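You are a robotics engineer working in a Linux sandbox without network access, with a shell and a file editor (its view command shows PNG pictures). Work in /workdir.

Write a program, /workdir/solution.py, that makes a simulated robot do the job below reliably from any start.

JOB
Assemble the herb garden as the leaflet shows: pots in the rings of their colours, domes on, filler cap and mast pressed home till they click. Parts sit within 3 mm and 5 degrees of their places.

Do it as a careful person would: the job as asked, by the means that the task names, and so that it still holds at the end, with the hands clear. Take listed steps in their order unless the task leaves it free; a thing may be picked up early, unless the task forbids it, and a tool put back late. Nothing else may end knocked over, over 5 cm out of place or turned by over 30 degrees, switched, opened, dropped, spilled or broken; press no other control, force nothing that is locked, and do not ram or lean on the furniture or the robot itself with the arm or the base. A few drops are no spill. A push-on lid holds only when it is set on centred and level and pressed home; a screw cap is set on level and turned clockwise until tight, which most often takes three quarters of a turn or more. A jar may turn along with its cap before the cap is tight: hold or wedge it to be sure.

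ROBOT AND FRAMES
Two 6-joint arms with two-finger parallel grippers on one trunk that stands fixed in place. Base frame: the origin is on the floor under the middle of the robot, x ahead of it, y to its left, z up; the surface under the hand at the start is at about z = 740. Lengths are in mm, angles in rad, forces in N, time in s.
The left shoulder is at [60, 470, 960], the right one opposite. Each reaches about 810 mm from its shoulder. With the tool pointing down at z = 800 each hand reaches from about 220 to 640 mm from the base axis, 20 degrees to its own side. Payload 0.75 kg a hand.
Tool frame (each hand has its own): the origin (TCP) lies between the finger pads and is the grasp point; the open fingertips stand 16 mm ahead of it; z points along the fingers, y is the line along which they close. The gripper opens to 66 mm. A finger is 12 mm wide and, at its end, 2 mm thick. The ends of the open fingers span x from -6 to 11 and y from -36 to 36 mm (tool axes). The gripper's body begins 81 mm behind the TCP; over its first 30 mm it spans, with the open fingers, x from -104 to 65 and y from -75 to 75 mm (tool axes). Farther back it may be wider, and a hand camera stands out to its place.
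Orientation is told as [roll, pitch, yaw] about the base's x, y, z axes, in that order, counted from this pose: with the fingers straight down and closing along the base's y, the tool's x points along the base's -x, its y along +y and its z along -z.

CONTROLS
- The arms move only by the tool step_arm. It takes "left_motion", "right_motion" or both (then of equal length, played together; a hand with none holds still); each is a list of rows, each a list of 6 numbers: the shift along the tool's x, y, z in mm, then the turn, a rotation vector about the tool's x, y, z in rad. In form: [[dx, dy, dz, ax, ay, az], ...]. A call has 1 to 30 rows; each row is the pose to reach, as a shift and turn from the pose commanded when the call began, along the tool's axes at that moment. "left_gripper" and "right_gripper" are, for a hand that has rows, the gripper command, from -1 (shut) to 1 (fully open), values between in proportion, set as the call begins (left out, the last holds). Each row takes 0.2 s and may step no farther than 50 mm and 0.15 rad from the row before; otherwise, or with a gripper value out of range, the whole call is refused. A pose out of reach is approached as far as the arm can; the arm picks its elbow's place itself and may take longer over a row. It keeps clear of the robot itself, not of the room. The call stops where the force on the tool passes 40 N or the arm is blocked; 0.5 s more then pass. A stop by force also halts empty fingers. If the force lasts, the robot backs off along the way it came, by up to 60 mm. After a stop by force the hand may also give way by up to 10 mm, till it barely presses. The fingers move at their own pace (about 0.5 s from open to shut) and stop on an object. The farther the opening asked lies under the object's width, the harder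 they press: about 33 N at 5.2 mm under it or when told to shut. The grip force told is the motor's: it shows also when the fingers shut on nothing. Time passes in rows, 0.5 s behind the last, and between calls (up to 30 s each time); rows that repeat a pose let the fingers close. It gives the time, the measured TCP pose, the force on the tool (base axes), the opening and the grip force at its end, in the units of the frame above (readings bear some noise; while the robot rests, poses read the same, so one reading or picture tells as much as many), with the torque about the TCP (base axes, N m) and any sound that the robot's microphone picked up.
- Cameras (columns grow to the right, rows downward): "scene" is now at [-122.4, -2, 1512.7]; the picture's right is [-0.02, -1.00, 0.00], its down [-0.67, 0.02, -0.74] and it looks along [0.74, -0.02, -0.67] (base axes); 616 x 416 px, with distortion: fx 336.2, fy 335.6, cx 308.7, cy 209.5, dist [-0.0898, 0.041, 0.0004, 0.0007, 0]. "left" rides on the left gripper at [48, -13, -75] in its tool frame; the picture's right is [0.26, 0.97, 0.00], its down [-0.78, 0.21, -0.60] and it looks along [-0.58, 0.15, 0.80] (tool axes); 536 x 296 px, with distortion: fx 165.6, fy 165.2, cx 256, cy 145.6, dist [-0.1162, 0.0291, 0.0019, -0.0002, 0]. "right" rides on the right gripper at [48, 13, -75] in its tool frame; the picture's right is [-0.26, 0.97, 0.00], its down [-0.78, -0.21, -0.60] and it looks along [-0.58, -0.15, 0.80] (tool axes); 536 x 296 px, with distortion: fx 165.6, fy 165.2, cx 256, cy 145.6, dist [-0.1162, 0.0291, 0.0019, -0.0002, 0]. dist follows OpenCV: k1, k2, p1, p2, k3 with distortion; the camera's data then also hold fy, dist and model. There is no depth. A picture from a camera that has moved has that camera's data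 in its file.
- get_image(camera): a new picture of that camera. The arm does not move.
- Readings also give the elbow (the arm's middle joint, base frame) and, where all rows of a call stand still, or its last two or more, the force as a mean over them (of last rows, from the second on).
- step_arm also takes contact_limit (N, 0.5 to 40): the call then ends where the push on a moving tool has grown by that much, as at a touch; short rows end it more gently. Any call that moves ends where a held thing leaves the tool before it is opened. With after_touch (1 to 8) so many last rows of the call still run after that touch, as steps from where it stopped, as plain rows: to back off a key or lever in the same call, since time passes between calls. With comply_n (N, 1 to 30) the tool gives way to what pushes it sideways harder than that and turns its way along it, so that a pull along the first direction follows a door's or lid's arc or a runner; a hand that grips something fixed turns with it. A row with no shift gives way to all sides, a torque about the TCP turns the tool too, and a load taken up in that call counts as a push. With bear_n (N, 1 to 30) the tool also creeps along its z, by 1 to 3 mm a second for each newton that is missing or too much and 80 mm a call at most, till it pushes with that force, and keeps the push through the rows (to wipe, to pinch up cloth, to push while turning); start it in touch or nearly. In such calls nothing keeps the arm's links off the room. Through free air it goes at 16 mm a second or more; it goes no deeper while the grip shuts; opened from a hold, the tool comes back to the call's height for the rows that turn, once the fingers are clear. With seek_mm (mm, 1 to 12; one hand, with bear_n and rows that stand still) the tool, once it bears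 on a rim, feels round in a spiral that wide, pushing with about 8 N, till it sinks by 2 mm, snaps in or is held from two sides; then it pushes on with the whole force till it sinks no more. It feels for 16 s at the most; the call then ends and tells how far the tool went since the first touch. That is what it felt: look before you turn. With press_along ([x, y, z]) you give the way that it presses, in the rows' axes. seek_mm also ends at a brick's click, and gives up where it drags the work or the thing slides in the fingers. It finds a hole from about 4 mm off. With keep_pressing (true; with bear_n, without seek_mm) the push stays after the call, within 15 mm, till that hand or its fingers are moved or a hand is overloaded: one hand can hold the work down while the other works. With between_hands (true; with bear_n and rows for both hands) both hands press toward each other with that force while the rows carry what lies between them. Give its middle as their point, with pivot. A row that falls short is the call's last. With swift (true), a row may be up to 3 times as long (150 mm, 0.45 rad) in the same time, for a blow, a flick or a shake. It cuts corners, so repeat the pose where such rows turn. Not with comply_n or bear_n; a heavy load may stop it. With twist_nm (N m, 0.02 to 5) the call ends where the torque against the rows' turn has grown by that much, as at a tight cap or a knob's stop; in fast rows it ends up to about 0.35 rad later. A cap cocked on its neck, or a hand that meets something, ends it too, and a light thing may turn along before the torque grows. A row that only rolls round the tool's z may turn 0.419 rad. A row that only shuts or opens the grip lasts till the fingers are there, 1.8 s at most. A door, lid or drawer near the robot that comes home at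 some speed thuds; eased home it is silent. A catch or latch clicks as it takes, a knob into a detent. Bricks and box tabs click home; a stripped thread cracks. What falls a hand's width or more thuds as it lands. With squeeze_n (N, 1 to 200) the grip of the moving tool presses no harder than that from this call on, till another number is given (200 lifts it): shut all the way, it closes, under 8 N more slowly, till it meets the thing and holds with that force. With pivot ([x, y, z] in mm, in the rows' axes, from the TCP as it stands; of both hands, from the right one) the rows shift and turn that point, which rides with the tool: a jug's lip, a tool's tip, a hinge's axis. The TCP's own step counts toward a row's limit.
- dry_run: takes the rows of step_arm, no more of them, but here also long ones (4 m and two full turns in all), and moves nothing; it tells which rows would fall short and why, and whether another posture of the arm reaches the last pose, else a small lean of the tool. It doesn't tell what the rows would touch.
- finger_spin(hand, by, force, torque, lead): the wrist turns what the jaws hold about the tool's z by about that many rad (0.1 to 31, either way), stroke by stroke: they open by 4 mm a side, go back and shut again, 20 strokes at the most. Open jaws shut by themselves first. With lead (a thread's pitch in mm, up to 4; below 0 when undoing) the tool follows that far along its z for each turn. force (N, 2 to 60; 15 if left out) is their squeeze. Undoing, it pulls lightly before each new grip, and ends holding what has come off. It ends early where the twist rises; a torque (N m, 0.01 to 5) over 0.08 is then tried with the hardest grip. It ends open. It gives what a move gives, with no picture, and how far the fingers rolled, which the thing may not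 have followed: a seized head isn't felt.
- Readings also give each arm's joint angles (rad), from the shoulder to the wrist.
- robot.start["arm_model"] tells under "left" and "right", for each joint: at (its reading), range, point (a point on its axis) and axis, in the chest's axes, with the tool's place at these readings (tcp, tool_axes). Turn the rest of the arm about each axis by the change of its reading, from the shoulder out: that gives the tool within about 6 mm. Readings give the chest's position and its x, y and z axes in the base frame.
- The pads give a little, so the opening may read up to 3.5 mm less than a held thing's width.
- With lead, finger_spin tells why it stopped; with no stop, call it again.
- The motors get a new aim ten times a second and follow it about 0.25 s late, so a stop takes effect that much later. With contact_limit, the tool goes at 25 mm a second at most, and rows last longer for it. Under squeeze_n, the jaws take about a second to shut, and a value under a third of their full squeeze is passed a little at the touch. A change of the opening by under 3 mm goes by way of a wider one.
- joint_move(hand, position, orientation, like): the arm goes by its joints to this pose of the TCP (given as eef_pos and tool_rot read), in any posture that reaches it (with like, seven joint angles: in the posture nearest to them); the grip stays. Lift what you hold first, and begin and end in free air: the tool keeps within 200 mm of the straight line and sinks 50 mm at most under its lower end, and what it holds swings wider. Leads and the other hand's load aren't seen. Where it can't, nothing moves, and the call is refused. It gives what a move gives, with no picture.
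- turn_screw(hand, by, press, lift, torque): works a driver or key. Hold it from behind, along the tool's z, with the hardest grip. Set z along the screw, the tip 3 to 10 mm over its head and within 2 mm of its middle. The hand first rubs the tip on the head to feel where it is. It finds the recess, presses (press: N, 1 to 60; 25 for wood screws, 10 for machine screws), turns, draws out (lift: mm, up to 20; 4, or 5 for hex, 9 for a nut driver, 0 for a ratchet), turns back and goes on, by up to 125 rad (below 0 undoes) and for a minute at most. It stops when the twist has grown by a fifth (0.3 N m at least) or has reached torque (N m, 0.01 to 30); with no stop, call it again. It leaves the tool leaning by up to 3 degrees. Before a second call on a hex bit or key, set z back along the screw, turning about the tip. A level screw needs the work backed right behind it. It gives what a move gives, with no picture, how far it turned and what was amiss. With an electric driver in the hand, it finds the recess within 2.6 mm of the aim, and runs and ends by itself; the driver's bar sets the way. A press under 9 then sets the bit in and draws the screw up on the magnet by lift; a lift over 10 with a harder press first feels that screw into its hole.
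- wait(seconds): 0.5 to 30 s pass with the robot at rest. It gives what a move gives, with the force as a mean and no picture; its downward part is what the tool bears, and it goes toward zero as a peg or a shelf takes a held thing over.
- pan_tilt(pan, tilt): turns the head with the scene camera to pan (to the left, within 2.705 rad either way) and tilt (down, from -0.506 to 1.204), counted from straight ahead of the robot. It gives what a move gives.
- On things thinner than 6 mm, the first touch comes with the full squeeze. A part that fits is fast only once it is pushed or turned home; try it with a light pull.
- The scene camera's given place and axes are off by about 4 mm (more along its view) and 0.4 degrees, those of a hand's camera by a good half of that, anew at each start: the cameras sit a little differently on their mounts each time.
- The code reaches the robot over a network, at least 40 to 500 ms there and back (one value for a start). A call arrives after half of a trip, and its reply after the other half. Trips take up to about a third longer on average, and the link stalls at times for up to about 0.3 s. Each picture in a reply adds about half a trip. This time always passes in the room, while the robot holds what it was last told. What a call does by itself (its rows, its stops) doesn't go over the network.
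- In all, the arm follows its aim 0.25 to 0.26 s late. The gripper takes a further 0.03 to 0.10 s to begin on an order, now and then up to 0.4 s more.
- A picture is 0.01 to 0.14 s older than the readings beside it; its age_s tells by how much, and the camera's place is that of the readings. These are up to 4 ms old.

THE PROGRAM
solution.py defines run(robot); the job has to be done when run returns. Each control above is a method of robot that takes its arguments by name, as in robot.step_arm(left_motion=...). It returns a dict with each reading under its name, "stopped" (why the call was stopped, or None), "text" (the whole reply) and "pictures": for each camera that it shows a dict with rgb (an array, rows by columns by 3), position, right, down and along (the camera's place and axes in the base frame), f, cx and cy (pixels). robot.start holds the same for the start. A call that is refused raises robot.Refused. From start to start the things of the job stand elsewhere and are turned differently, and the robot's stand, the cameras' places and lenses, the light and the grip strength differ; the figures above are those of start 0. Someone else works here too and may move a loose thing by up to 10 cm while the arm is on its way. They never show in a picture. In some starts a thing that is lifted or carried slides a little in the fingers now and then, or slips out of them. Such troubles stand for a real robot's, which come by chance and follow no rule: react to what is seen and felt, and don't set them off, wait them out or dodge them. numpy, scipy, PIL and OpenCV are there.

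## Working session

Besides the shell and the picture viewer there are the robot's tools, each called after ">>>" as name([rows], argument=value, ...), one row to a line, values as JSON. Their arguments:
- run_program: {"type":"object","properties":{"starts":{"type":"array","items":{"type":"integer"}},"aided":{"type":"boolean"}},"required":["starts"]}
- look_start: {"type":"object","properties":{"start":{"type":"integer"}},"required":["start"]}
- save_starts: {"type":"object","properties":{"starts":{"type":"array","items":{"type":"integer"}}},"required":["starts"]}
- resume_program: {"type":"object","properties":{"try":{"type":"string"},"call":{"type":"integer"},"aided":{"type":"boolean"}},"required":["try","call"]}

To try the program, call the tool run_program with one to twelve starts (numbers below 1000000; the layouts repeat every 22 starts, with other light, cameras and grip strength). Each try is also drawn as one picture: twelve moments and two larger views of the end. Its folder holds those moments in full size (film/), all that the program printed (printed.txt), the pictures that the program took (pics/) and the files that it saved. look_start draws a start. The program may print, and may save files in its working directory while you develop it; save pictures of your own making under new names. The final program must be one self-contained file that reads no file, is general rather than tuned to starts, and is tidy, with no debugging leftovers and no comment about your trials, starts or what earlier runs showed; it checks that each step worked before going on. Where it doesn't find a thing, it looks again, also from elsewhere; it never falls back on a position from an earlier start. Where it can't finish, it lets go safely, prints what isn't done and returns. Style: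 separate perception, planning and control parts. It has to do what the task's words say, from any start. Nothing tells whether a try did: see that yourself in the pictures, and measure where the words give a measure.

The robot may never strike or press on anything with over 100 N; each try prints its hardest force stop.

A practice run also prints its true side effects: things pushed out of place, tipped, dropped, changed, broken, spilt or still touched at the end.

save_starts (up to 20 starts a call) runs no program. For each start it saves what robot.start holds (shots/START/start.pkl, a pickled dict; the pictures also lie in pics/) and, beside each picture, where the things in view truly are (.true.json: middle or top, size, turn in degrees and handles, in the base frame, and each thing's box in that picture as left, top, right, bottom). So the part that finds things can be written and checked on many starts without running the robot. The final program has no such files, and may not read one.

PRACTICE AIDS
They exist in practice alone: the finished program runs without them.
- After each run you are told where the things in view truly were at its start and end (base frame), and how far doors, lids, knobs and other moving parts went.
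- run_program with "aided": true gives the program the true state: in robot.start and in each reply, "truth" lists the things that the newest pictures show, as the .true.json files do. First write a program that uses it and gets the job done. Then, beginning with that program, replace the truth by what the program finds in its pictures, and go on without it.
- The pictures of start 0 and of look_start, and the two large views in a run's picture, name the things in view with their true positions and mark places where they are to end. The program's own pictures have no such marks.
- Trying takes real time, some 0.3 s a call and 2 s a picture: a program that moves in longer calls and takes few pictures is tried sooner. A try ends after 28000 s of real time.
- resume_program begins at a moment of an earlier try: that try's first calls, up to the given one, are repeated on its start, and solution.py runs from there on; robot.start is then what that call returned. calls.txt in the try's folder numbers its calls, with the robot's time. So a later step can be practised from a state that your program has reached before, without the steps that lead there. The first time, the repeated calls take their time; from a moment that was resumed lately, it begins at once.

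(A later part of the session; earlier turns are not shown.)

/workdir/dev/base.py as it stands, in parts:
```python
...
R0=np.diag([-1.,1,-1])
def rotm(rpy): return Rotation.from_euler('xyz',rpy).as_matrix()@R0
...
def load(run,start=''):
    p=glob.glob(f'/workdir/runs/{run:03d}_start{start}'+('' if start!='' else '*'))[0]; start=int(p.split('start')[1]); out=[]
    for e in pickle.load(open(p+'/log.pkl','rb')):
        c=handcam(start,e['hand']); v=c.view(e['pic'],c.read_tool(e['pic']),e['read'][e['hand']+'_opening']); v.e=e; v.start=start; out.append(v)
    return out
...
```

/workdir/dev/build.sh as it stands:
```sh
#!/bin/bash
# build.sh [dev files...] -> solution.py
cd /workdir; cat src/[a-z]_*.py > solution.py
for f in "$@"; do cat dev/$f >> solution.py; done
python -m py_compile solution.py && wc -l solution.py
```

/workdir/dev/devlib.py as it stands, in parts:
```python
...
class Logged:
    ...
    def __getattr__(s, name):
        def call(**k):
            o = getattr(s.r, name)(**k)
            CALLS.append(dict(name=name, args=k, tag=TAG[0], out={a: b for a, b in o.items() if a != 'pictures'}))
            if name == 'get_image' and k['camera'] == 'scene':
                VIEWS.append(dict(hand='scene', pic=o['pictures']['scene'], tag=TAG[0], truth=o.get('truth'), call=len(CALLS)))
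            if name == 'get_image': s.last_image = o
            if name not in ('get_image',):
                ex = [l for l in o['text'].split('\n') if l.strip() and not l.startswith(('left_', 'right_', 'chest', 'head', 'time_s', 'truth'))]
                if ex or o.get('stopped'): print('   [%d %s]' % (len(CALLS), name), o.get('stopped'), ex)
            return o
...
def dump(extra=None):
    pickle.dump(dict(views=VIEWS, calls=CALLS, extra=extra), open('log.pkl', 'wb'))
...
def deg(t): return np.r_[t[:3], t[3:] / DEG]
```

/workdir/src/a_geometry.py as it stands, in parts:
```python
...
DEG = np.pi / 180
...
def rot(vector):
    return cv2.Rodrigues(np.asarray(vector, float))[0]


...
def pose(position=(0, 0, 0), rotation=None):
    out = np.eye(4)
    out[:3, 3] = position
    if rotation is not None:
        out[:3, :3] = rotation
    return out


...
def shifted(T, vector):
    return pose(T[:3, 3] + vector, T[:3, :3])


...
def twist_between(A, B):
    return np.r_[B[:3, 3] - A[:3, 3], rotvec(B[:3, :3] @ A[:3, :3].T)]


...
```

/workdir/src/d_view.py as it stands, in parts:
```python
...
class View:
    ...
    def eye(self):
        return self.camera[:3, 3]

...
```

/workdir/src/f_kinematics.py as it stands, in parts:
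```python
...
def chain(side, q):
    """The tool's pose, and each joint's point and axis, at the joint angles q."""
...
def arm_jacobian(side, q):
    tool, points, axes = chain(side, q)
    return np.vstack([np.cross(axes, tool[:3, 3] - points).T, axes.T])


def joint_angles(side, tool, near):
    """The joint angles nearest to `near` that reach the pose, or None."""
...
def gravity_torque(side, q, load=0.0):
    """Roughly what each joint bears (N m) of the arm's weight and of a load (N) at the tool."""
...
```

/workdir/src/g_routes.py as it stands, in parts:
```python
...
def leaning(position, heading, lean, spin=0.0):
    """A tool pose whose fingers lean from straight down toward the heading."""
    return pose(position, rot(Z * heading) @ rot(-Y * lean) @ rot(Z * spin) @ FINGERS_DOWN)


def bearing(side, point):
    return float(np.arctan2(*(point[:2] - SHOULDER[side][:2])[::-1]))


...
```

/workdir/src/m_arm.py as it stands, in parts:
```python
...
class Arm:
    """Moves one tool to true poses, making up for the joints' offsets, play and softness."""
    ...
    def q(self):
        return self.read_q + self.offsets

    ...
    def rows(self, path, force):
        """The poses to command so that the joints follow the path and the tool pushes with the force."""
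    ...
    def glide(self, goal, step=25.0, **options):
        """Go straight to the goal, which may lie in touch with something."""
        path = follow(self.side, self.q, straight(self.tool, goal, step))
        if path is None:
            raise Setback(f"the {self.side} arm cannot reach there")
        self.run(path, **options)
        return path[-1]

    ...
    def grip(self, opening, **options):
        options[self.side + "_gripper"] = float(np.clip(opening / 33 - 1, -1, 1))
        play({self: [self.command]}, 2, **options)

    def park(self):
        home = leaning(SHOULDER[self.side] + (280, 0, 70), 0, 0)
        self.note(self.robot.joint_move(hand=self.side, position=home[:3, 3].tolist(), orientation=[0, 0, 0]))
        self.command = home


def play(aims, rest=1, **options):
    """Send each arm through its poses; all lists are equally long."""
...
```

```bash
cd /workdir; sed -i "s/'time_s', 'truth'))/'time_s', 'truth', 'left joints', 'right joints'))/" dev/devlib.py; grep -v "joints allow" runs/010_start0/printed.txt | cut -c1-200 | head -75; echo; grep -v "joints allow" runs/010_start10/printed.txt | grep -E "fit|offsets|press|trim|skip|route"| cut -c1-220
```

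```text
['trough', 'float', 'deck', 'green', 'dome0', 'yellow', 'dome1', 'purple', 'dome2', 'lamp', 'cap', 'mast', 'holder']
l 19 rows 0.2s [-0.63  0.46  0.88 -0.15 -0.15  0.13] [1.43]
  fit 0.86 335 [ 4.79 -2.07 -1.89  2.5  -3.76 -2.75] [0.47 0.2  0.36 0.25 0.18 0.13]
l 12 rows 0.1s [ 0.27 -2.02  0.73 -0.2  -0.15 -0.31] [2.59]
  fit 0.91 320 [ 1.32  1.85 -2.16  0.48 -0.61  0.06] [0.27 0.48 0.22 0.13 0.26 0.07]
l 20 rows 0.1s [ 0.63  1.14 -0.03  0.32 -0.1   0.14] [1.69]
  fit 0.76 291 [ 0.75 -3.    0.62 -0.34 -0.34  0.11] [0.42 0.34 0.22 0.18 0.14 0.22]
skip
l 16 rows 0.1s [ 0.25  0.31  0.72 -0.3  -0.13  0.16] [1.21]
  fit 0.91 363 [-0.72  0.99 -0.22 -0.04 -0.01 -0.08] [0.41 0.18 0.39 0.18 0.24 0.11]
l 11 rows 0.1s [-1.24 -0.98 -2.86  0.33  0.38 -0.34] [3.9]
  fit 0.88 337 [-0.58 -1.11  0.75 -0.17  0.16  0.04] [0.34 0.16 0.27 0.25 0.16 0.12]
offsets [-1.46 -0.5   0.1   4.24  1.65  1.03] [-3.39 -0.79  0.    0.    0.    0.43]
l 13 rows 0.1s [-0.14  0.6   1.73 -0.03 -0.38  0.06] [2.24 3.32 1.7 ]
l 7 rows 0.1s [-0.01  0.32 -0.24 -0.06 -0.09  0.19] [0.63]
l 9 rows 0.2s [-0.78  0.59  0.3   0.09  0.05 -0.07] [1.16]
l 8 rows 0.1s [ 0.95  0.2  -0.56  0.31 -0.06  0.08] [1.46]
l 13 rows 0.1s [ 0.23 -0.48 -0.99  0.21  0.08 -0.05] [1.37]
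no route
l 10 rows 0.1s [-0.18  1.91  4.21 -0.36 -0.19 -0.19] [5.1  3.93 4.46 5.37]
l 7 rows 0.0s [ 1.08 -1.62 -1.25  0.18 -0.08 -0.07] [2.53 1.36]
l 12 rows 0.1s [ 1.99 -1.    1.49 -0.35 -0.42 -0.01] [3.25 1.  ]
l 5 rows 0.1s [0.16 1.73 0.74 0.01 0.14 0.52] [2.46 1.49]
l 18 rows 0.6s [-0.84  2.11 -0.52  0.12  0.09  0.15] [2.55 1.54]
l 19 rows 0.2s [-0.23  1.68  0.81 -0.14  0.3   0.1 ] [2.25 1.8 ]
l 14 rows 0.4s [ 0.14 -0.5  -1.01  0.11 -0.21  0.73] [1.94]
l 7 rows 0.1s [-1.14 -0.25 -1.52  0.31  0.23 -0.39] [2.48 1.32]
l 13 rows 0.4s [ 1.36 -1.55  0.51  0.13  0.14 -0.07] [2.34 1.91]
l 29 rows 0.3s [-1.11  3.31 -1.88  0.56  0.1   0.44] [4.72 0.67]
l 17 rows 0.1s [ 2.19  1.69  2.31  0.58 -1.05  0.53] [4.98 3.56 1.66]
trim [[ 4.92  2.07  2.99  3.67 -0.83  5.31]
 [ 3.63 -3.27 -3.58 -1.77 -1.49 -0.92]]
r 17 rows 0.1s [ 0.37  2.32 -0.62  0.02  0.13  0.02] [2.57]
  fit 0.55 209 [ 23.07 -26.96  -2.19  -2.62  -0.7    0.18] [0.85 0.17 0.58 0.2  0.42 0.2 ]
r 11 rows 0.1s [-0.45 -2.32  0.52 -0.06  0.22  0.04] [2.66]
  fit 0.42 153 [-6.11  3.16 -2.1   1.15 -1.52 -0.42] [0.97 0.76 0.55 0.3  0.28 0.27]
r 20 rows 0.2s [-0.56 -2.28 -0.3  -0.47 -0.02  0.04] [2.86]
  fit 0.32 107 [ 1.12  0.03  1.51  1.1   0.31 -0.25] [0.61 1.49 0.88 0.37 0.56 0.32]
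skip
r 16 rows 0.1s [ 0.45  2.03 -1.6   0.04 -0.24 -0.36] [3.08]
  fit 0.47 193 [11.18  0.91  1.39 -0.09  0.03 -0.01] [0.57 0.18 0.5  0.37 0.38 0.19]
r 11 rows 0.1s [ 0.26 -0.1  -1.55  0.38  0.2  -0.01] [2.02]
  fit 0.52 190 [16.44  0.24  1.49 -0.7  -0.51 -1.31] [0.57 0.19 0.49 0.25 0.46 0.26]
offsets [ 1.25  0.16 -0.67  4.81  0.61 -1.56] [1.51 2.56 0.   0.   0.   1.13]
r 7 rows 0.0s [ 1.42  0.9   3.33  0.16 -0.11  0.26] [4.08 1.51]
r 7 rows 0.1s [ 0.6   0.69 -0.28  0.23 -0.13  0.35] [1.43]
r 13 rows 0.4s [-1.12  0.04 -1.95 -0.41  0.23  0.47] [2.94 1.31]
r 17 rows 1.1s [-0.93 -1.23  1.45  0.01 -0.16 -0.51] [2.68 0.95]
r 7 rows 0.1s [-0.14  0.64  1.75  0.24 -0.08  0.02] [2.13 1.53]
r 15 rows 0.1s [-0.49  1.88  1.32  0.55  0.32  0.15] [3.03 2.2  1.03]
r 7 rows 0.3s [-1.44  0.95 -0.09  0.1   0.55  0.46] [2.49 1.49]
r 7 rows 0.1s [ 1.71  0.42  2.97  0.01 -0.48 -0.27] [4.03 2.54 1.55]
r 19 rows 6.6s [-0.85 -0.23 -0.61 -0.18  0.02  0.25] [1.4]
r 34 rows 6.9s [ 2.32  0.52  0.57  0.18 -0.42 -0.14] [2.95 3.09 1.48]
r 26 rows 1.0s [-0.07 -0.77  0.86 -0.49  0.16  0.61] [1.99]
no route
no route
r 27 rows 0.8s [-0.04 -0.24 -0.43  0.46  0.22  0.11] [1.04]
r 15 rows 0.1s [-1.3   0.69  0.73  0.36 -0.09 -0.21] [2.09 1.19]
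trim [[ 5.45  4.04  3.79  0.64  0.63  6.64]
 [ 5.49 -4.53  0.25 -5.28 -0.35  2.75]]

  fit 0.76 345 [  4.29   8.88 -10.51   2.21  -1.49  -1.2 ] [0.26 0.16 0.27 0.22 0.11 0.13]
  fit 0.84 281 [-4.27 -4.53  4.06 -0.02 -0.26 -0.69] [0.27 0.28 0.27 0.12 0.24 0.1 ]
  fit 0.74 285 [ 0.7   3.77 -0.63  0.21  0.33  0.66] [0.46 0.38 0.25 0.2  0.16 0.27]
skip
  fit 0.87 367 [-1.81 -0.71  0.64 -0.14  0.22 -0.04] [0.46 0.22 0.43 0.21 0.22 0.13]
  fit 0.79 309 [-0.01 -0.46  0.8  -0.17  0.17  0.24] [0.39 0.24 0.3  0.26 0.17 0.13]
offsets [-0.06 -0.78  0.68  1.86 -1.21  1.78] [ 0.19 -2.75  0.    0.    0.    0.86]
no route
trim [[ 6.84  2.92  2.83 -1.11 -5.16  6.72]
  fit 0.90 377 [ 0.42  3.91 -1.5   0.72 -0.39 -0.66] [0.27 0.17 0.32 0.15 0.17 0.1 ]
  fit 0.74 289 [ 0.35 -2.4  -0.92 -0.    0.85 -0.65] [0.42 0.29 0.24 0.2  0.15 0.2 ]
  fit 0.76 249 [0.15 3.49 3.1  0.39 0.02 0.07] [0.18 0.5  0.16 0.1  0.27 0.08]
skip
  fit 0.87 387 [-1.63  0.15 -0.22  0.42 -0.3   0.28] [0.37 0.16 0.32 0.23 0.24 0.1 ]
  fit 0.86 354 [ 0.4  -1.18  1.06 -0.09 -0.1  -0.13] [0.38 0.15 0.35 0.12 0.28 0.08]
offsets [ 0.2  -0.4   0.44 -1.14  0.36  0.1 ] [-0.86 -3.45  0.    0.    0.    0.62]
```

View /workdir/runs/010_start0/film.png

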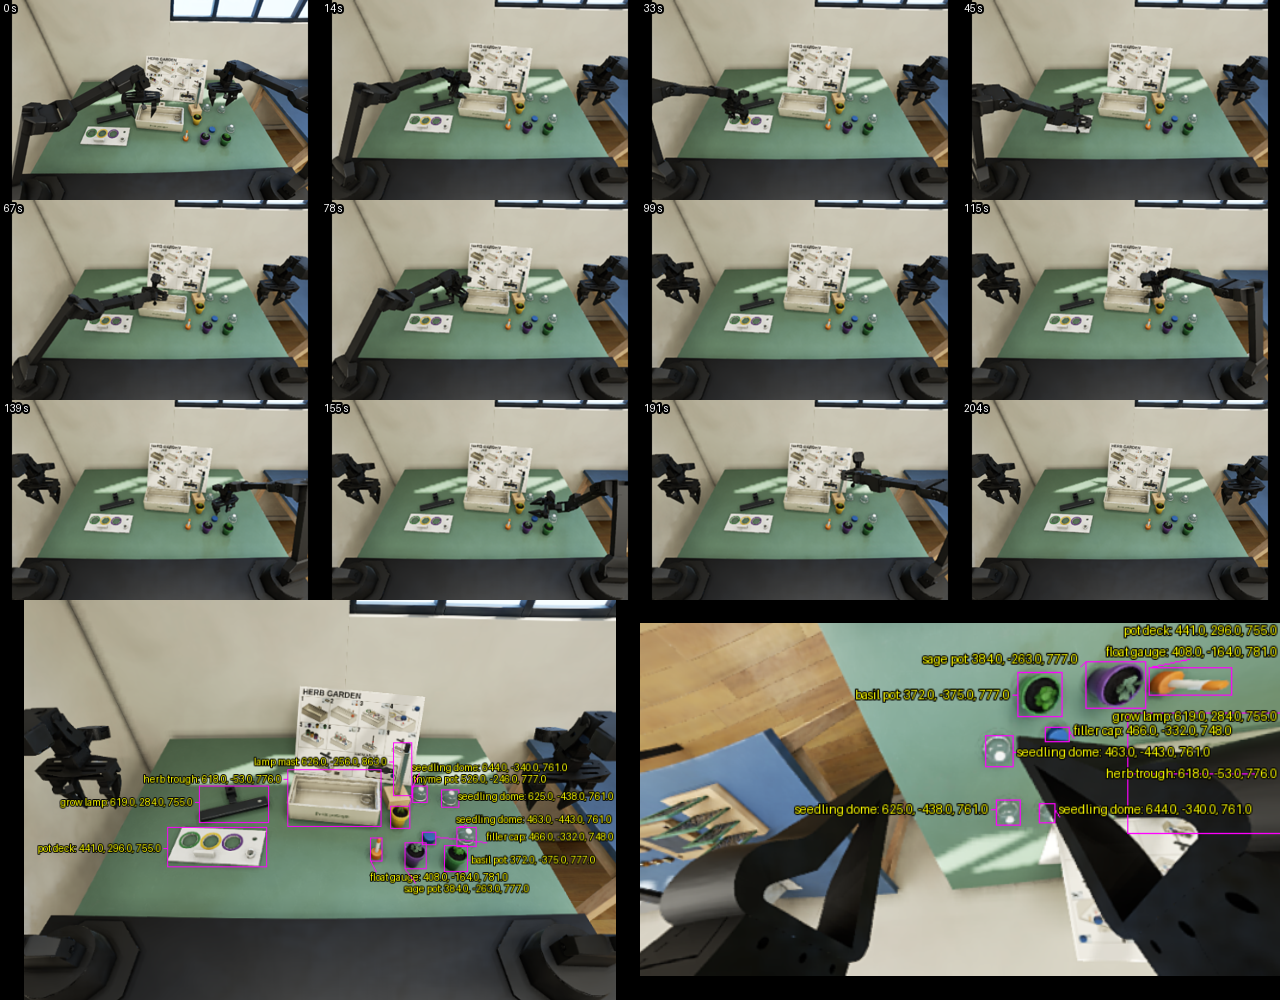

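```bash
cd /workdir/dev; cat > q2.py <<'E'
from base import *
L=pickle.load(open('../runs/010_start0/log.pkl','rb'))
for i,c in enumerate(L['calls'][36:66],37):
    o=c['out']; tr=[t['centre'] for t in o.get('truth') or [] if t['name']=='herb trough']
    print(i,c['name'],c['tag'],o.get('time_s'),o.get('left_eef_pos'),o.get('left_contact_force'),tr if c['name']=='get_image' else '')
E
python q2.py; cat ../runs/010_start0/calls.txt | sed -n 50,58p | cut -c1-200
```

```text
37 get_image lamp None None None [[563.0, -26.0, 776.0]]
38 step_arm lamp 60.8 [577.4, 278.3, 787.9] [0.9, -0.8, 1.9] 
39 step_arm lamp 61.8 [576.5, 277.0, 786.0] [0.7, -1.2, 2.5] 
40 get_image lamp None None None [[563.0, -26.0, 776.0]]
41 step_arm trough 66.8 [575.2, -19.2, 852.7] [-3.8, 5.9, 1.6] 
42 step_arm trough 67.7 [576.6, -21.6, 852.4] [-4.5, 4.3, 1.3] 
43 get_image trough None None None [[563.0, -26.0, 776.0]]
44 step_arm trough 72.8 [607.7, 15.0, 837.7] [-4.1, 3.3, 2.1] 
45 step_arm trough 73.8 [607.9, 14.0, 836.0] [-4.6, 2.9, 2.1] 
46 get_image trough None None None [[563.0, -26.0, 776.0]]
47 step_arm trough 77.9 [515.5, 119.8, 840.3] [-5.8, 3.7, -0.4] 
48 get_image trough None None None [[609.0, -49.0, 776.0]]
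49 step_arm trough 80.2 [514.4, 117.1, 839.8] [5.6, -3.3, -1.5] 
50 step_arm trough 81.2 [516.3, 117.4, 841.7] [5.2, -4.0, -2.0] 
51 get_image trough None None None [[618.0, -53.0, 776.0]]
52 step_arm trough 85.2 [496.3, 114.1, 847.0] [-2.9, 3.6, 1.3] 
53 step_arm trough 86.3 [495.6, 115.2, 847.6] [3.9, -4.7, -2.1] 
54 get_image trough None None None [[618.0, -53.0, 776.0]]
55 step_arm trough 93.3 [484.8, 140.0, 821.2] [-3.1, 2.4, 2.2] 
56 step_arm trough 94.3 [485.8, 136.3, 822.9] [-2.5, 1.6, 1.7] 
57 get_image trough None None None [[618.0, -53.0, 776.0]]
58 step_arm press 98.7 [349.4, 478.9, 1031.2] [0.4, -1.3, -3.8] 
59 step_arm press 99.7 [346.5, 479.9, 1028.0] [-0.7, -0.4, 1.2] 
60 step_arm press 100.7 [347.1, 478.4, 1028.5] [-3.1, 0.1, -0.9] 
61 step_arm cal 105.0 [347.7, 478.2, 1029.2] [-2.4, 0.5, -1.5] 
62 get_image cal None None None [[618.0, -53.0, 776.0]]
63 step_arm cal 109.1 [348.0, 478.0, 1029.5] [-0.8, -0.3, -0.6] 
64 get_image cal None None None [[618.0, -53.0, 776.0]]
65 step_arm cal 114.5 [348.2, 477.7, 1029.4] [-1.5, 0.2, 1.0] 
66 get_image cal None None None [[618.0, -53.0, 776.0]]
50 81.2 s step_arm
51 81.2 s get_image
52 85.2 s step_arm
53 86.3 s step_arm
54 86.3 s get_image
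55 93.3 s step_arm
56 94.3 s step_arm
57 94.4 s get_image
58 98.7 s step_arm
```

```bash
cd /workdir/dev; cat > q3.py <<'E'
from base import *
for st in (0,10,15):
  L=pickle.load(open(f'../runs/010_start{st}/log.pkl','rb'))
  for h in ('left','right'):
   for hyp in ('cmd','meas','jm'):
    cmd=None; rows=[]
    for c in L['calls']:
        o=c['out']; a=c['args']
        if c['name']=='get_image': continue
        T=pose(o[h+'_eef_pos'],rotm(o[h+'_tool_rot']))
        if c['name']=='joint_move' and a['hand']==h:
            cmd=pose(a['position'],R0)
            if hyp=='cmd': print('  after joint_move',(twist_between(cmd,T)*[1,1,1,1000,1000,1000]))
            if hyp=='jm': cmd=T
        elif c['name']=='step_arm' and h+'_motion' in a:
            r=np.array(a[h+'_motion'][-1]); A=(prev if hyp=='meas' else cmd)[:3,:3]
            cmd=pose(cmd[:3,3]+A@r[:3],rot(A@r[3:])@cmd[:3,:3])
            qr=np.delete(o[h+'_joint angles'],2); q=joint_angles(h,T,qr); qc=joint_angles(h,cmd,qr)
            if q is not None and qc is not None and abs(q[4])>0.4:
                rows.append(np.array([qc-q,-arm_jacobian(h,q).T@np.r_[np.array(o[h+'_contact_force'])/1000,o[h+'_wrist_torque']],gravity_torque(h,q)]))
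        prev=T
    if len(rows)<15: continue
    A=np.array(rows); out=[]
    for j in range(6):
        Xm=np.c_[A[:,1,j],A[:,2,j],1+0*A[:,0,0]]; k=np.linalg.solve(Xm.T@Xm+1e-4*np.eye(3),Xm.T@A[:,0,j]*1000)
        out.append('K%5.0f g%5.1f c%5.1f r%4.1f'%(1000/k[0],k[1],k[2],np.std(Xm@k-A[:,0,j]*1000)))
    print(st,h[0],'%4s'%hyp,len(A),' | '.join(out))
E
python q3.py
```

```text
  after joint_move [ 1.8  -0.7  -7.6   0.03 33.   -2.  ]
0 l  cmd 34 K 1183 g  0.0 c  0.3 r 2.8 | K  239 g -0.5 c-13.3 r20.5 | K  176 g -3.8 c  4.5 r 5.3 | K  -55 g -8.8 c -0.5 r 5.5 | K -370 g -9.1 c  0.1 r 4.8 | K  -20 g 85.2 c  0.6 r 6.6
0 l meas 34 K  306 g  0.0 c -6.0 r10.8 | K -231 g -2.5 c-42.4 r25.7 | K  379 g -5.3 c 48.9 r33.6 | K  -81 g-121.5 c 11.5 r29.1 | K  146 g 12.2 c 12.1 r32.8 | K   -5 g1036.0 c -4.9 r29.0
0 l   jm 34 K 2930 g  0.0 c  1.4 r 4.1 | K  271 g -1.6 c 19.3 r20.3 | K  177 g -5.6 c 10.1 r 5.0 | K  -29 g 23.3 c 17.7 r15.3 | K -514 g -4.9 c  1.7 r 7.8 | K  -11 g-99.7 c -8.2 r15.1
  after joint_move [ 4.    1.2  -6.   -2.03 17.    3.02]
0 r  cmd 28 K  457 g  0.0 c  0.5 r 2.9 | K   75 g -0.2 c-13.5 r15.6 | K  192 g  0.0 c -4.5 r 3.5 | K-1379 g-30.0 c  0.5 r 6.1 | K -881 g-12.0 c  0.4 r 4.8 | K -100 g131.1 c -0.7 r 7.1
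0 r meas 28 K   90 g  0.0 c 11.2 r 9.9 | K  217 g -0.7 c-29.0 r22.4 | K  229 g-28.2 c 94.4 r15.1 | K    7 g108.8 c -6.9 r53.0 | K -436 g 41.3 c  7.3 r27.9 | K   -3 g863.6 c  3.9 r48.4
0 r   jm 28 K  798 g  0.0 c  1.0 r 4.0 | K   84 g  0.0 c 10.8 r16.2 | K  159 g -0.1 c-16.0 r 5.8 | K -118 g -2.6 c  7.2 r 8.7 | K -406 g -6.8 c  0.6 r 5.9 | K   10 g -6.9 c -4.5 r 9.5
  after joint_move [ 2.1  -1.4  -6.6  -0.02 23.    2.  ]
10 l  cmd 37 K  597 g  0.0 c  1.2 r 3.1 | K  158 g -0.8 c-11.9 r17.5 | K  167 g  0.3 c -4.1 r 5.7 | K  284 g-37.8 c -0.1 r 5.3 | K -361 g-15.3 c -1.8 r 4.5 | K  -15 g164.1 c  0.8 r 7.8
10 l meas 37 K  234 g  0.0 c -5.0 r 9.6 | K -185 g -4.8 c-20.6 r24.6 | K  430 g  0.7 c 16.6 r36.7 | K  -12 g-99.5 c  0.3 r23.9 | K  237 g 21.0 c 17.4 r31.3 | K    4 g603.2 c -5.9 r22.3
10 l   jm 37 K  694 g  0.0 c  1.9 r 4.5 | K  174 g -0.3 c  9.3 r17.2 | K  158 g -4.4 c  0.9 r 6.9 | K-1356 g -4.4 c 11.4 r 8.4 | K -333 g -2.9 c -0.4 r 6.2 | K  -34 g 37.6 c -0.1 r 8.5
  after joint_move [ 2.    1.   -6.5  -1.97 26.   -1.97]
10 r  cmd 34 K  282 g  0.0 c  0.4 r 2.9 | K  120 g  0.3 c-23.5 r18.3 | K  261 g -0.8 c -0.7 r 6.0 | K  254 g-27.8 c -0.6 r 4.9 | K 2384 g -6.2 c -1.1 r 6.1 | K   -7 g184.6 c -1.0 r 6.4
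10 r meas 34 K  167 g  0.0 c  1.6 r 6.8 | K   88 g  4.3 c-71.9 r21.3 | K-1527 g  0.4 c  7.4 r16.5 | K   20 g-76.2 c-10.2 r17.0 | K  156 g-41.8 c 22.7 r13.7 | K   -9 g599.9 c 12.8 r15.5
10 r   jm 34 K  450 g  0.0 c -1.1 r 2.3 | K  119 g  1.8 c -9.4 r17.9 | K  257 g -4.1 c  4.0 r 5.7 | K   28 g  8.1 c 10.0 r 7.4 | K 4570 g -2.0 c  1.6 r 6.0 | K  -17 g-13.1 c -3.2 r 7.7
  after joint_move [ 1.9  -1.1  -6.8  -3.97 26.   -1.95]
15 l  cmd 41 K  987 g  0.0 c -0.7 r 3.1 | K   58 g -1.8 c -7.7 r16.0 | K  257 g -5.4 c  9.8 r 9.1 | K -664 g-16.7 c -1.4 r 6.5 | K 1017 g -4.6 c -0.6 r 5.0 | K   34 g 38.5 c  1.1 r 7.3
15 l meas 41 K  527 g  0.0 c-21.4 r14.0 | K   54 g 13.0 c-168.9 r30.5 | K  436 g-37.8 c149.8 r27.0 | K   -8 g-176.0 c-16.3 r78.0 | K 3338 g-33.5 c  9.3 r62.7 | K   -5 g716.2 c 31.3 r69.2
15 l   jm 41 K-2407 g  0.0 c  1.3 r 3.1 | K   57 g -0.5 c  3.3 r15.8 | K  241 g -7.1 c 11.6 r 8.3 | K  -45 g 19.0 c 16.9 r13.3 | K  981 g 12.7 c -0.9 r 7.7 | K   12 g-66.1 c -4.9 r13.9
  after joint_move [ 1.9   0.9  -6.8   1.03 30.   -2.01]
```

```bash
cd /workdir/dev; cat > q4.py <<'E'
from base import *
np.set_printoptions(precision=1,suppress=True,linewidth=200,formatter={'float':lambda x:'%6.1f'%x})
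st,h=10,'right'
L=pickle.load(open(f'../runs/010_start{st}/log.pkl','rb'))
cmd=None; pq=None
for c in L['calls']:
    o=c['out']; a=c['args']
    if c['name']=='get_image': continue
    T=pose(o[h+'_eef_pos'],rotm(o[h+'_tool_rot']))
    if c['name']=='joint_move' and a['hand']==h: cmd=pose(a['position'],R0)
    elif c['name']=='step_arm' and h+'_motion' in a:
        r=np.array(a[h+'_motion'][-1]); A=cmd[:3,:3]
        cmd=pose(cmd[:3,3]+A@r[:3],rot(A@r[3:])@cmd[:3,:3])
        qr=np.delete(o[h+'_joint angles'],2); q=joint_angles(h,T,qr); qc=joint_angles(h,cmd,qr)
        if pq is not None: print('%2d'%len(a[h+'_motion']),'dq',np.clip((q-pq)*1000,-99,99),'lag',(qc-q)*1000,'q4 %.2f'%q[4],'rd-ik',(qr-q)[[0,1,2,4]]*1000)
        pq=q
E
python q4.py
```

```text
12 dq [  99.0  -40.6   99.0  -99.0  -99.0   99.0] lag [   1.4   -6.9  -11.5   -5.2   -1.7    3.0] q4 0.72 rd-ik [  -0.3    2.2   -4.7    1.9]
21 dq [ -99.0   70.3  -99.0   99.0   89.5  -99.0] lag [  -2.8   -6.3  -13.1    2.7   -0.3   -4.4] q4 0.81 rd-ik [   0.8    1.9   -3.8    1.4]
17 dq [  99.0   88.3  -99.0  -99.0   99.0   99.0] lag [   1.9   -6.7  -13.7    1.1   -2.5    5.3] q4 1.26 rd-ik [   0.1    2.6   -3.9    2.0]
12 dq [  12.0   -1.2   -9.1  -88.2    9.7  -99.0] lag [   3.3  -53.3    4.9   -4.6  -10.8   -3.2] q4 1.27 rd-ik [   0.1    3.8   -3.8    1.3]
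14 dq [  19.4  -99.0   99.0   35.0  -99.0   99.0] lag [   3.4   -4.6  -11.0    2.3   -1.4    3.4] q4 0.95 rd-ik [  -0.3    2.3   -2.6    1.3]
 2 dq [  -0.1    0.0    1.1   -0.1    2.9   -2.0] lag [   3.5  -33.6    3.8    4.8    5.0   -4.4] q4 0.96 rd-ik [  -0.2    2.3   -1.7    0.4]
 8 dq [  99.0  -99.0   99.0  -99.0  -99.0   99.0] lag [   3.7  -35.4    6.2  -11.8   -8.0   10.8] q4 0.54 rd-ik [   0.4    3.3   -1.5   -0.6]
12 dq [ -99.0   19.6   76.2   99.0  -78.1  -99.0] lag [  -4.5   -2.7  -11.5    5.9    3.8   -8.5] q4 0.46 rd-ik [   0.3    2.8   -2.7    1.5]
19 dq [ -99.0   99.0  -99.0  -99.0   99.0   99.0] lag [  -1.2   -6.9   -7.2   -1.0   -3.3   -2.4] q4 1.00 rd-ik [  -0.8    3.4   -3.2    3.1]
 2 dq [   6.2    2.9    5.1   11.6    8.4  -16.0] lag [   1.2   -9.1    6.4    4.6   -0.1   -7.4] q4 1.01 rd-ik [   0.0    2.5   -3.3    1.6]
 2 dq [  -1.5   -0.1    1.4   -2.2   -4.4    2.7] lag [  -3.4  -48.6   -3.3   -2.1   -4.6    1.0] q4 1.00 rd-ik [  -0.5    2.7   -2.7    1.0]
 2 dq [  -1.0   -1.1   -6.5   -3.4   -1.5    6.8] lag [  -3.7  -49.6   -4.8    0.9   -3.2   -3.7] q4 1.00 rd-ik [  -0.5    1.8   -3.2    2.5]
 8 dq [  91.4  -99.0   99.0  -99.0  -99.0   99.0] lag [   3.5  -42.2   -0.3   -1.5    1.8    5.4] q4 0.51 rd-ik [  -1.9    1.6   -1.1    0.4]
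12 dq [ -71.3   99.0  -99.0   99.0   99.0  -99.0] lag [  -2.4  -12.5   -6.8    1.3   -7.1   -0.4] q4 1.32 rd-ik [   0.4    4.4   -5.8    3.2]
 2 dq [   0.2    1.6   -4.2   -3.9   -7.6    8.0] lag [  -0.8  -42.4   -2.2   -1.4   -9.0    4.1] q4 1.31 rd-ik [   0.2    2.9   -1.6    0.8]
11 dq [ -40.5   12.0    8.5  -99.0  -99.0   99.0] lag [  -3.1  -10.2   -7.1   -6.1   -5.7    9.6] q4 1.00 rd-ik [   0.7    2.9   -3.2    2.3]
 2 dq [  -0.7    2.1   -5.3   -6.4    1.0   11.6] lag [  -3.2   -8.2   -6.2   -3.0    2.1    3.7] q4 1.00 rd-ik [  -0.6    2.8   -3.8    1.3]
 2 dq [  -0.9    7.0   -1.5    2.4   12.9   -2.8] lag [  -2.4  -13.3    0.1    0.5   -7.4   -4.6] q4 1.01 rd-ik [   0.3    2.8   -3.3    0.4]
 2 dq [  -0.0   -9.3   10.9   -0.1  -17.9   -2.8] lag [   1.3  -50.3   -6.6    1.3    0.8   -4.9] q4 0.99 rd-ik [   0.3    3.1   -7.2    4.3]
12 dq [ -99.0   23.5    8.9   99.0  -99.0  -99.0] lag [  -2.3   -3.8  -24.4    6.3    8.7   -2.6] q4 0.85 rd-ik [   1.6    2.6   -4.0    1.4]
17 dq [  99.0  -99.0  -44.4  -73.3   99.0   99.0] lag [   1.6  -12.5    2.8   10.2  -16.8   -7.3] q4 1.21 rd-ik [   0.0    2.7   -3.6   -1.4]
 2 dq [  -4.7   -5.8   13.4    9.0  -25.7   -3.9] lag [  -0.8  -52.3   10.3    4.9  -12.3   -8.0] q4 1.19 rd-ik [  -0.3    3.6   -5.0    2.3]
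 2 dq [   1.0   -4.7   16.8   -7.9    8.6   -2.4] lag [   3.5  -52.1    7.4    3.9   -0.6   -6.4] q4 1.20 rd-ik [  -0.2    3.2   -3.8    1.8]
 2 dq [   0.7    0.3   -2.4    4.4    1.7    0.5] lag [   4.1  -46.0    5.4    4.0  -19.3    3.5] q4 1.20 rd-ik [  -0.9    0.9   -1.3   -1.0]
 7 dq [  90.9  -99.0   99.0  -99.0  -99.0   99.0] lag [   4.6  -46.4   -1.8  -14.4   -4.0   15.3] q4 0.55 rd-ik [   1.2    3.9   -2.9   -0.7]
 2 dq [   1.1   -0.4    1.9  -28.4   14.8   26.7] lag [   3.9   -8.1   -8.3   -1.7    3.2    0.4] q4 0.56 rd-ik [   0.1    2.3   -2.8    2.4]
 2 dq [   0.5    3.9   -8.2   10.5    6.6  -12.6] lag [   1.2   -8.5  -11.1    3.1   -1.3   -9.2] q4 0.57 rd-ik [   1.6    1.4   -1.5    0.8]
 2 dq [  -0.8    0.3   -2.3    7.4   -4.6  -14.0] lag [  -1.2  -17.7  -11.6   -2.0   -4.6    2.5] q4 0.56 rd-ik [   0.4    1.1   -3.2    0.5]
 5 dq [ -99.0    4.0   89.7   99.0  -36.8  -99.0] lag [  -4.9   -6.6   -2.0   18.5    6.2  -18.5] q4 0.53 rd-ik [   1.4    3.1   -1.9    0.2]
 2 dq [  -4.1    1.5    2.1   28.2    6.3  -33.3] lag [  -4.6   -5.8   -0.0    8.5    5.2   -6.2] q4 0.53 rd-ik [  -0.5    2.5   -2.1   -1.1]
 2 dq [  -0.5    0.9    5.6   -7.5   -0.5    7.7] lag [  -2.4   -5.9   -3.7   -0.2    1.0    5.2] q4 0.53 rd-ik [  -0.0    1.7   -2.7   -0.6]
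17 dq [  99.0  -50.8   99.0  -99.0  -99.0   99.0] lag [   4.1   -7.0  -11.4  -17.8    0.4   15.5] q4 0.43 rd-ik [   0.4    2.4   -3.0    0.6]
 2 dq [   3.2   -1.0   -0.9  -26.4    2.8   28.0] lag [   2.6  -44.4  -10.9   -4.6    0.5   -1.6] q4 0.43 rd-ik [   1.2    3.4   -3.0   -1.2]
```

```bash
cd /workdir/dev; cat > e6.py <<'E'
def run(robot):
    robot = Logged(robot)
    try: explore(robot)
    except Exception: traceback.print_exc(file=sys.stdout)
    dump()
def explore(robot):
    np.set_printoptions(formatter={'float':lambda x:'%6.1f'%x})
    arms = {s: Arm(robot, s) for s in ('left', 'right')}
    for a in arms.values(): a.park()
    arm = arms['right']
    p = np.array([380, -90, 900.]); g = leaning(p, bearing('right', p), 25 * DEG)
    arm.glide(shifted(g, Z * 60)); arm.glide(g)
    c0 = joint_angles('right', arm.command, arm.read_q); q0 = joint_angles('right', arm.read, arm.read_q)
    print('lag0', (c0 - q0) * 1000)
    def send(d, rest=1, tag=''):
        play({arm: [chain('right', c0 + np.array(d) / 1000)[0]]}, rest)
        q = joint_angles('right', arm.read, arm.read_q); f = np.array(arm.reply['right_contact_force']); m = np.array(arm.reply['right_wrist_torque'])
        print(tag, 'cmd', np.array(d, float), 'q', (q - q0) * 1000, 'tau', -arm_jacobian('right', q).T @ np.r_[f / 1000, m] * 10)
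    e = np.eye(6)
    for k in range(3): send(0 * e[0], 5, 'hold')
    for v in (4, 8, 12, 16, 12, 8, 4, 0, -4, -8, -12, 0): send(v * e[4], 1, 'j4  ')
    for v in (-15, -30, 0, -30, 0): send(v * e[1], 1, 'j1  ')
    for v in (5, 10, 15, 20, 25, 20, 15, 10, 5, 0, -5, 0): send(v * e[2], 1, 'j2  ')
    for v in (-10, -20, -30, -40, -45, -50, -55, -30, -10, -5, 0, 5): send(v * e[1], 1, 'j1  ')
    for v in (10, 20, 0, -10, 0): send(v * e[5], 1, 'j5  ')
    for xy, lean, s in (((330, 470), 0, 'left'), ((570, 560), 10, 'left'), ((280, -60), 25, 'right')):
        arm = arms[s]
        g = leaning((*xy, 790), bearing(arm.side, np.array(xy)), lean * DEG)
        arm.glide(shifted(g, Z * 100)); arm.glide(g)
        arm.grip(0); g = shifted(g, -Z * 39); q = arm.glide(g, 10); q0 = arm.read_q
        for F in (0, 4, 8, 12, 16, 20, 0):
            arm.run([q], force=-Z * F, rest=3)
            f = np.array(arm.reply[arm.side + '_contact_force']); m = np.array(arm.reply[arm.side + '_wrist_torque'])
            print('press %2d' % F, deg(twist_between(g, arm.tool)), f, 'lag', 1000 * (joint_angles(arm.side, arm.command, q0) - arm.read_q), 'tau', -arm_jacobian(arm.side, arm.read_q).T @ np.r_[f / 1000, m] * 10)
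        arm.glide(shifted(g, Z * 140))
E
./build.sh devlib.py e6.py
```

```text
1039 solution.py
```

>>> run_program(starts=[10], aided=true)

```text
start 10: the program ran to its end; ended at 70 s after 54 calls; force stops 0; side effects: none; picture: runs/011_start10/film.png
truly, at the start (base frame, mm): herb trough middle [590.0, -9.0, 776.0], turned -100.0 degrees; float gauge middle [354.0, -183.0, 781.0], turned -127.0 degrees; pot deck middle [477.0, 318.0, 755.0], turned -89.0 degrees; basil pot middle [406.0, -414.0, 777.0], turned -70.0 degrees; seedling dome middle [547.0, -450.0, 761.0], turned -116.0 degrees; thyme pot middle [552.0, -273.0, 777.0], turned -72.0 degrees; seedling dome middle [635.0, -325.0, 761.0], turned -98.0 degrees; sage pot middle [462.0, -327.0, 777.0], turned -96.0 degrees; seedling dome middle [730.0, -373.0, 761.0], turned -95.0 degrees; grow lamp middle [645.0, 340.0, 755.0], turned -88.0 degrees; filler cap middle [527.0, -360.0, 748.0], turned -91.0 degrees; lamp mast middle [663.0, -224.0, 863.0], turned -110.0 degrees; mast holder middle [663.0, -224.0, 760.0], turned -110.0 degrees
truly, at the end (base frame, mm): herb trough middle [590.0, -9.0, 776.0], turned -100.0 degrees; float gauge middle [354.0, -183.0, 781.0], turned -127.0 degrees; pot deck middle [477.0, 318.0, 755.0], turned -89.0 degrees; basil pot middle [406.0, -414.0, 777.0], turned -70.0 degrees; seedling dome middle [547.0, -450.0, 761.0], turned -116.0 degrees; thyme pot middle [552.0, -273.0, 777.0], turned -72.0 degrees; seedling dome middle [635.0, -325.0, 761.0], turned -98.0 degrees; sage pot middle [462.0, -327.0, 777.0], turned -96.0 degrees; seedling dome middle [730.0, -373.0, 761.0], turned -95.0 degrees; grow lamp middle [645.0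, 340.0, 755.0], turned -88.0 degrees; filler cap middle [527.0, -360.0, 748.0], turned -91.0 degrees; lamp mast middle [663.0, -224.0, 863.0], turned -110.0 degrees; mast holder middle [663.0, -224.0, 760.0], turned -110.0 degrees
   -0.6    0.8    0.1]
j1   cmd [  -0.0  -40.0   -0.0   -0.0   -0.0   -0.0] q [   5.1   -5.6    7.6   -3.9   -3.0    6.0] tau [  -3.3   -2.3    9.0   -1.4    5.2   -0.5]
j1   cmd [  -0.0  -45.0   -0.0   -0.0   -0.0   -0.0] q [   4.1   -8.7    5.9   -1.8    0.8    1.6] tau [  -0.3   -6.0   -0.2   -0.3    2.1   -0.0]
j1   cmd [  -0.0  -50.0   -0.0   -0.0   -0.0   -0.0] q [   3.4  -14.0    5.9    4.1    1.1   -2.0] tau [   2.0   -3.4    1.8    0.5    2.4    0.0]
j1   cmd [  -0.0  -55.0   -0.0   -0.0   -0.0   -0.0] q [   3.2  -20.5    6.9    4.0   -1.4   -4.0] tau [   8.1  -10.5   -1.2    1.7    1.8   -0.3]
j1   cmd [  -0.0  -30.0   -0.0   -0.0   -0.0   -0.0] q [   4.2  -21.1    6.9   -4.6   -3.8    9.3] tau [  -1.9    0.3    0.2   -0.5    0.2    0.0]
j1   cmd [  -0.0  -10.0   -0.0   -0.0   -0.0   -0.0] q [   3.0  -14.9    7.5    2.4   -5.5    3.4] tau [  -2.9    6.9    3.2   -0.7    1.1    0.1]
j1   cmd [  -0.0   -5.0   -0.0   -0.0   -0.0   -0.0] q [   4.4  -12.0    7.2   -0.3   -4.3    6.9] tau [   0.9    7.7    5.9   -0.2    1.1   -0.3]
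j1   cmd [   0.0    0.0    0.0    0.0    0.0    0.0] q [   3.2   -4.3    8.0    2.4   -3.7    3.6] tau [  -0.8    0.6   -5.2    0.1   -2.7    0.3]
j1   cmd [   0.0    5.0    0.0    0.0    0.0    0.0] q [   3.4   -2.4    7.6    2.2   -5.2    4.0] tau [  -0.2    8.8    8.3    0.2    2.1    0.1]
j5   cmd [   0.0    0.0    0.0    0.0    0.0   10.0] q [   4.1   -1.0    6.9   -0.8   -0.9   12.6] tau [   1.5    2.4   -9.8    0.5   -5.8    0.2]
j5   cmd [   0.0    0.0    0.0    0.0    0.0   20.0] q [   3.8   -0.8    6.3    3.5    0.3   18.8] tau [   4.0   -0.8   -9.1    0.6   -4.5   -0.2]
j5   cmd [   0.0    0.0    0.0    0.0    0.0    0.0] q [   4.6   -0.1    5.2   -5.1    1.9   12.8] tau [   3.4    2.3   -1.5    0.2   -1.8   -0.4]
j5   cmd [  -0.0   -0.0   -0.0   -0.0   -0.0  -10.0] q [   4.0   -0.4    6.1   -1.9    2.3   -4.8] tau [   4.1   -4.4  -17.3    1.4   -8.5    0.4]
j5   cmd [   0.0    0.0    0.0    0.0    0.0    0.0] q [   3.6    0.4    4.1    0.3    4.5   -0.6] tau [   0.3    1.1   -6.9   -0.5   -4.9   -0.5]
Traceback (most recent call last):
  File "solution.py", line 1007, in run
    try: explore(robot)
         ~~~~~~~^^^^^^^
  File "solution.py", line 1033, in explore
    arm.glide(shifted(g, Z * 100)); arm.glide(g)
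                                    ~~~~~~~~~^^^
  File "solution.py", line 923, in glide
    raise Setback(f"the {self.side} arm cannot reach there")
<run_path>.Setback: the left arm cannot reach there
```

```bash
cd /workdir; head -48 runs/011_start10/printed.txt | cut -c1-106
```

```text
lag0 [   3.9   -5.8    0.5   -0.7   -3.4    5.1]
hold cmd [   0.0    0.0    0.0    0.0    0.0    0.0] q [  -0.1    1.2    1.2    1.0   -1.4   -0.0] tau [  
hold cmd [   0.0    0.0    0.0    0.0    0.0    0.0] q [   0.1    1.3    2.6    0.9   -2.9    0.3] tau [  
hold cmd [   0.0    0.0    0.0    0.0    0.0    0.0] q [   0.6    2.9    0.9    0.5   -0.8    1.1] tau [  
j4   cmd [   0.0    0.0    0.0    0.0    4.0    0.0] q [   0.9    2.8    2.2    0.4   -2.0    1.4] tau [  
j4   cmd [   0.0    0.0    0.0    0.0    8.0    0.0] q [   1.1    3.3    1.7    3.9    2.0    0.6] tau [  
j4   cmd [   0.0    0.0    0.0    0.0   12.0    0.0] q [   1.7    2.9    3.8   -5.3    5.3    6.7] tau [  
j4   cmd [   0.0    0.0    0.0    0.0   16.0    0.0] q [   1.0    2.7    4.0    2.3    8.3    1.8] tau [  
j4   cmd [   0.0    0.0    0.0    0.0   12.0    0.0] q [   1.0    2.6    4.9    2.3    7.5    1.8] tau [  
j4   cmd [   0.0    0.0    0.0    0.0    8.0    0.0] q [   1.1    3.3    3.3    2.2   12.4    1.9] tau [  
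j4   cmd [   0.0    0.0    0.0    0.0    4.0    0.0] q [   2.1    3.9    3.0   -5.6    5.1    7.4] tau [  
j4   cmd [   0.0    0.0    0.0    0.0    0.0    0.0] q [   2.3    4.1    3.5   -4.4    4.4    9.3] tau [  
j4   cmd [  -0.0   -0.0   -0.0   -0.0   -4.0   -0.0] q [   2.0    4.3    3.2   -2.8    4.5    6.0] tau [  
j4   cmd [  -0.0   -0.0   -0.0   -0.0   -8.0   -0.0] q [   2.6    3.2    4.6   -3.3  -11.9    6.8] tau [  
j4   cmd [  -0.0   -0.0   -0.0   -0.0  -12.0   -0.0] q [   2.8    3.4    5.2   -3.5  -12.5    7.1] tau [  
j4   cmd [   0.0    0.0    0.0    0.0    0.0    0.0] q [   3.5    4.4    4.1   -1.0   -8.6    8.6] tau [  
j1   cmd [  -0.0  -15.0   -0.0   -0.0   -0.0   -0.0] q [   4.2    4.3    3.3   -9.2    1.4   14.9] tau [  
j1   cmd [  -0.0  -30.0   -0.0   -0.0   -0.0   -0.0] q [   6.3    3.8    3.1  -14.1    2.3   20.8] tau [  
j1   cmd [   0.0    0.0    0.0    0.0    0.0    0.0] q [   5.2    3.4    3.3   -9.9    2.4   16.4] tau [  
j1   cmd [  -0.0  -30.0   -0.0   -0.0   -0.0   -0.0] q [   5.7    3.4    4.5   -6.9   -2.9   14.4] tau [  
j1   cmd [   0.0    0.0    0.0    0.0    0.0    0.0] q [   5.5    3.6    3.8   -7.3   -2.4   10.9] tau [  
j2   cmd [   0.0    0.0    5.0    0.0    0.0    0.0] q [   5.9    3.0    4.7   -0.5   -2.8    7.6] tau [  
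j2   cmd [   0.0    0.0   10.0    0.0    0.0    0.0] q [   4.8    3.0   12.1    1.8   -3.1    2.9] tau [  
j2   cmd [   0.0    0.0   15.0    0.0    0.0    0.0] q [   5.4    2.6   21.8   -2.4   -9.4    5.1] tau [  
j2   cmd [   0.0    0.0   20.0    0.0    0.0    0.0] q [   5.3    3.6   21.1    4.9   -7.8    0.9] tau [  
j2   cmd [   0.0    0.0   25.0    0.0    0.0    0.0] q [   5.1    3.9   28.4   -4.8   -6.3    5.9] tau [  
j2   cmd [   0.0    0.0   20.0    0.0    0.0    0.0] q [   5.3    4.4   29.2   -5.0   -2.6    6.2] tau [  
j2   cmd [   0.0    0.0   15.0    0.0    0.0    0.0] q [   5.4    4.1   21.5    2.8    5.4    0.9] tau [  
j2   cmd [   0.0    0.0   10.0    0.0    0.0    0.0] q [   4.8    3.9   20.9    4.6    1.1   -2.9] tau [  
j2   cmd [   0.0    0.0    5.0    0.0    0.0    0.0] q [   4.5    4.3   19.1    4.1    0.6    2.7] tau [  
j2   cmd [   0.0    0.0    0.0    0.0    0.0    0.0] q [   4.8    5.4    9.9   -1.6    1.7    5.7] tau [  
j2   cmd [  -0.0   -0.0   -5.0   -0.0   -0.0   -0.0] q [   5.7    5.0    7.1   -4.0   -0.1    8.4] tau [  
j2   cmd [   0.0    0.0    0.0    0.0    0.0    0.0] q [   4.8    4.6    8.0    3.5   -2.6    1.5] tau [  
j1   cmd [  -0.0  -10.0   -0.0   -0.0   -0.0   -0.0] q [   4.6    4.7    7.7    3.6   -2.5    1.2] tau [  
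j1   cmd [  -0.0  -20.0   -0.0   -0.0   -0.0   -0.0] q [   4.3    5.0    7.0    2.1   -7.0    2.2] tau [  
j1   cmd [  -0.0  -30.0   -0.0   -0.0   -0.0   -0.0] q [   4.0    4.4    7.6    2.3   -7.0    1.8] tau [  
j1   cmd [  -0.0  -40.0   -0.0   -0.0   -0.0   -0.0] q [   5.1   -5.6    7.6   -3.9   -3.0    6.0] tau [  
j1   cmd [  -0.0  -45.0   -0.0   -0.0   -0.0   -0.0] q [   4.1   -8.7    5.9   -1.8    0.8    1.6] tau [  
j1   cmd [  -0.0  -50.0   -0.0   -0.0   -0.0   -0.0] q [   3.4  -14.0    5.9    4.1    1.1   -2.0] tau [  
j1   cmd [  -0.0  -55.0   -0.0   -0.0   -0.0   -0.0] q [   3.2  -20.5    6.9    4.0   -1.4   -4.0] tau [  
j1   cmd [  -0.0  -30.0   -0.0   -0.0   -0.0   -0.0] q [   4.2  -21.1    6.9   -4.6   -3.8    9.3] tau [  
j1   cmd [  -0.0  -10.0   -0.0   -0.0   -0.0   -0.0] q [   3.0  -14.9    7.5    2.4   -5.5    3.4] tau [  
j1   cmd [  -0.0   -5.0   -0.0   -0.0   -0.0   -0.0] q [   4.4  -12.0    7.2   -0.3   -4.3    6.9] tau [  
j1   cmd [   0.0    0.0    0.0    0.0    0.0    0.0] q [   3.2   -4.3    8.0    2.4   -3.7    3.6] tau [  
j1   cmd [   0.0    5.0    0.0    0.0    0.0    0.0] q [   3.4   -2.4    7.6    2.2   -5.2    4.0] tau [  
j5   cmd [   0.0    0.0    0.0    0.0    0.0   10.0] q [   4.1   -1.0    6.9   -0.8   -0.9   12.6] tau [  
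j5   cmd [   0.0    0.0    0.0    0.0    0.0   20.0] q [   3.8   -0.8    6.3    3.5    0.3   18.8] tau [  
j5   cmd [   0.0    0.0    0.0    0.0    0.0    0.0] q [   4.6   -0.1    5.2   -5.1    1.9   12.8] tau [  
```

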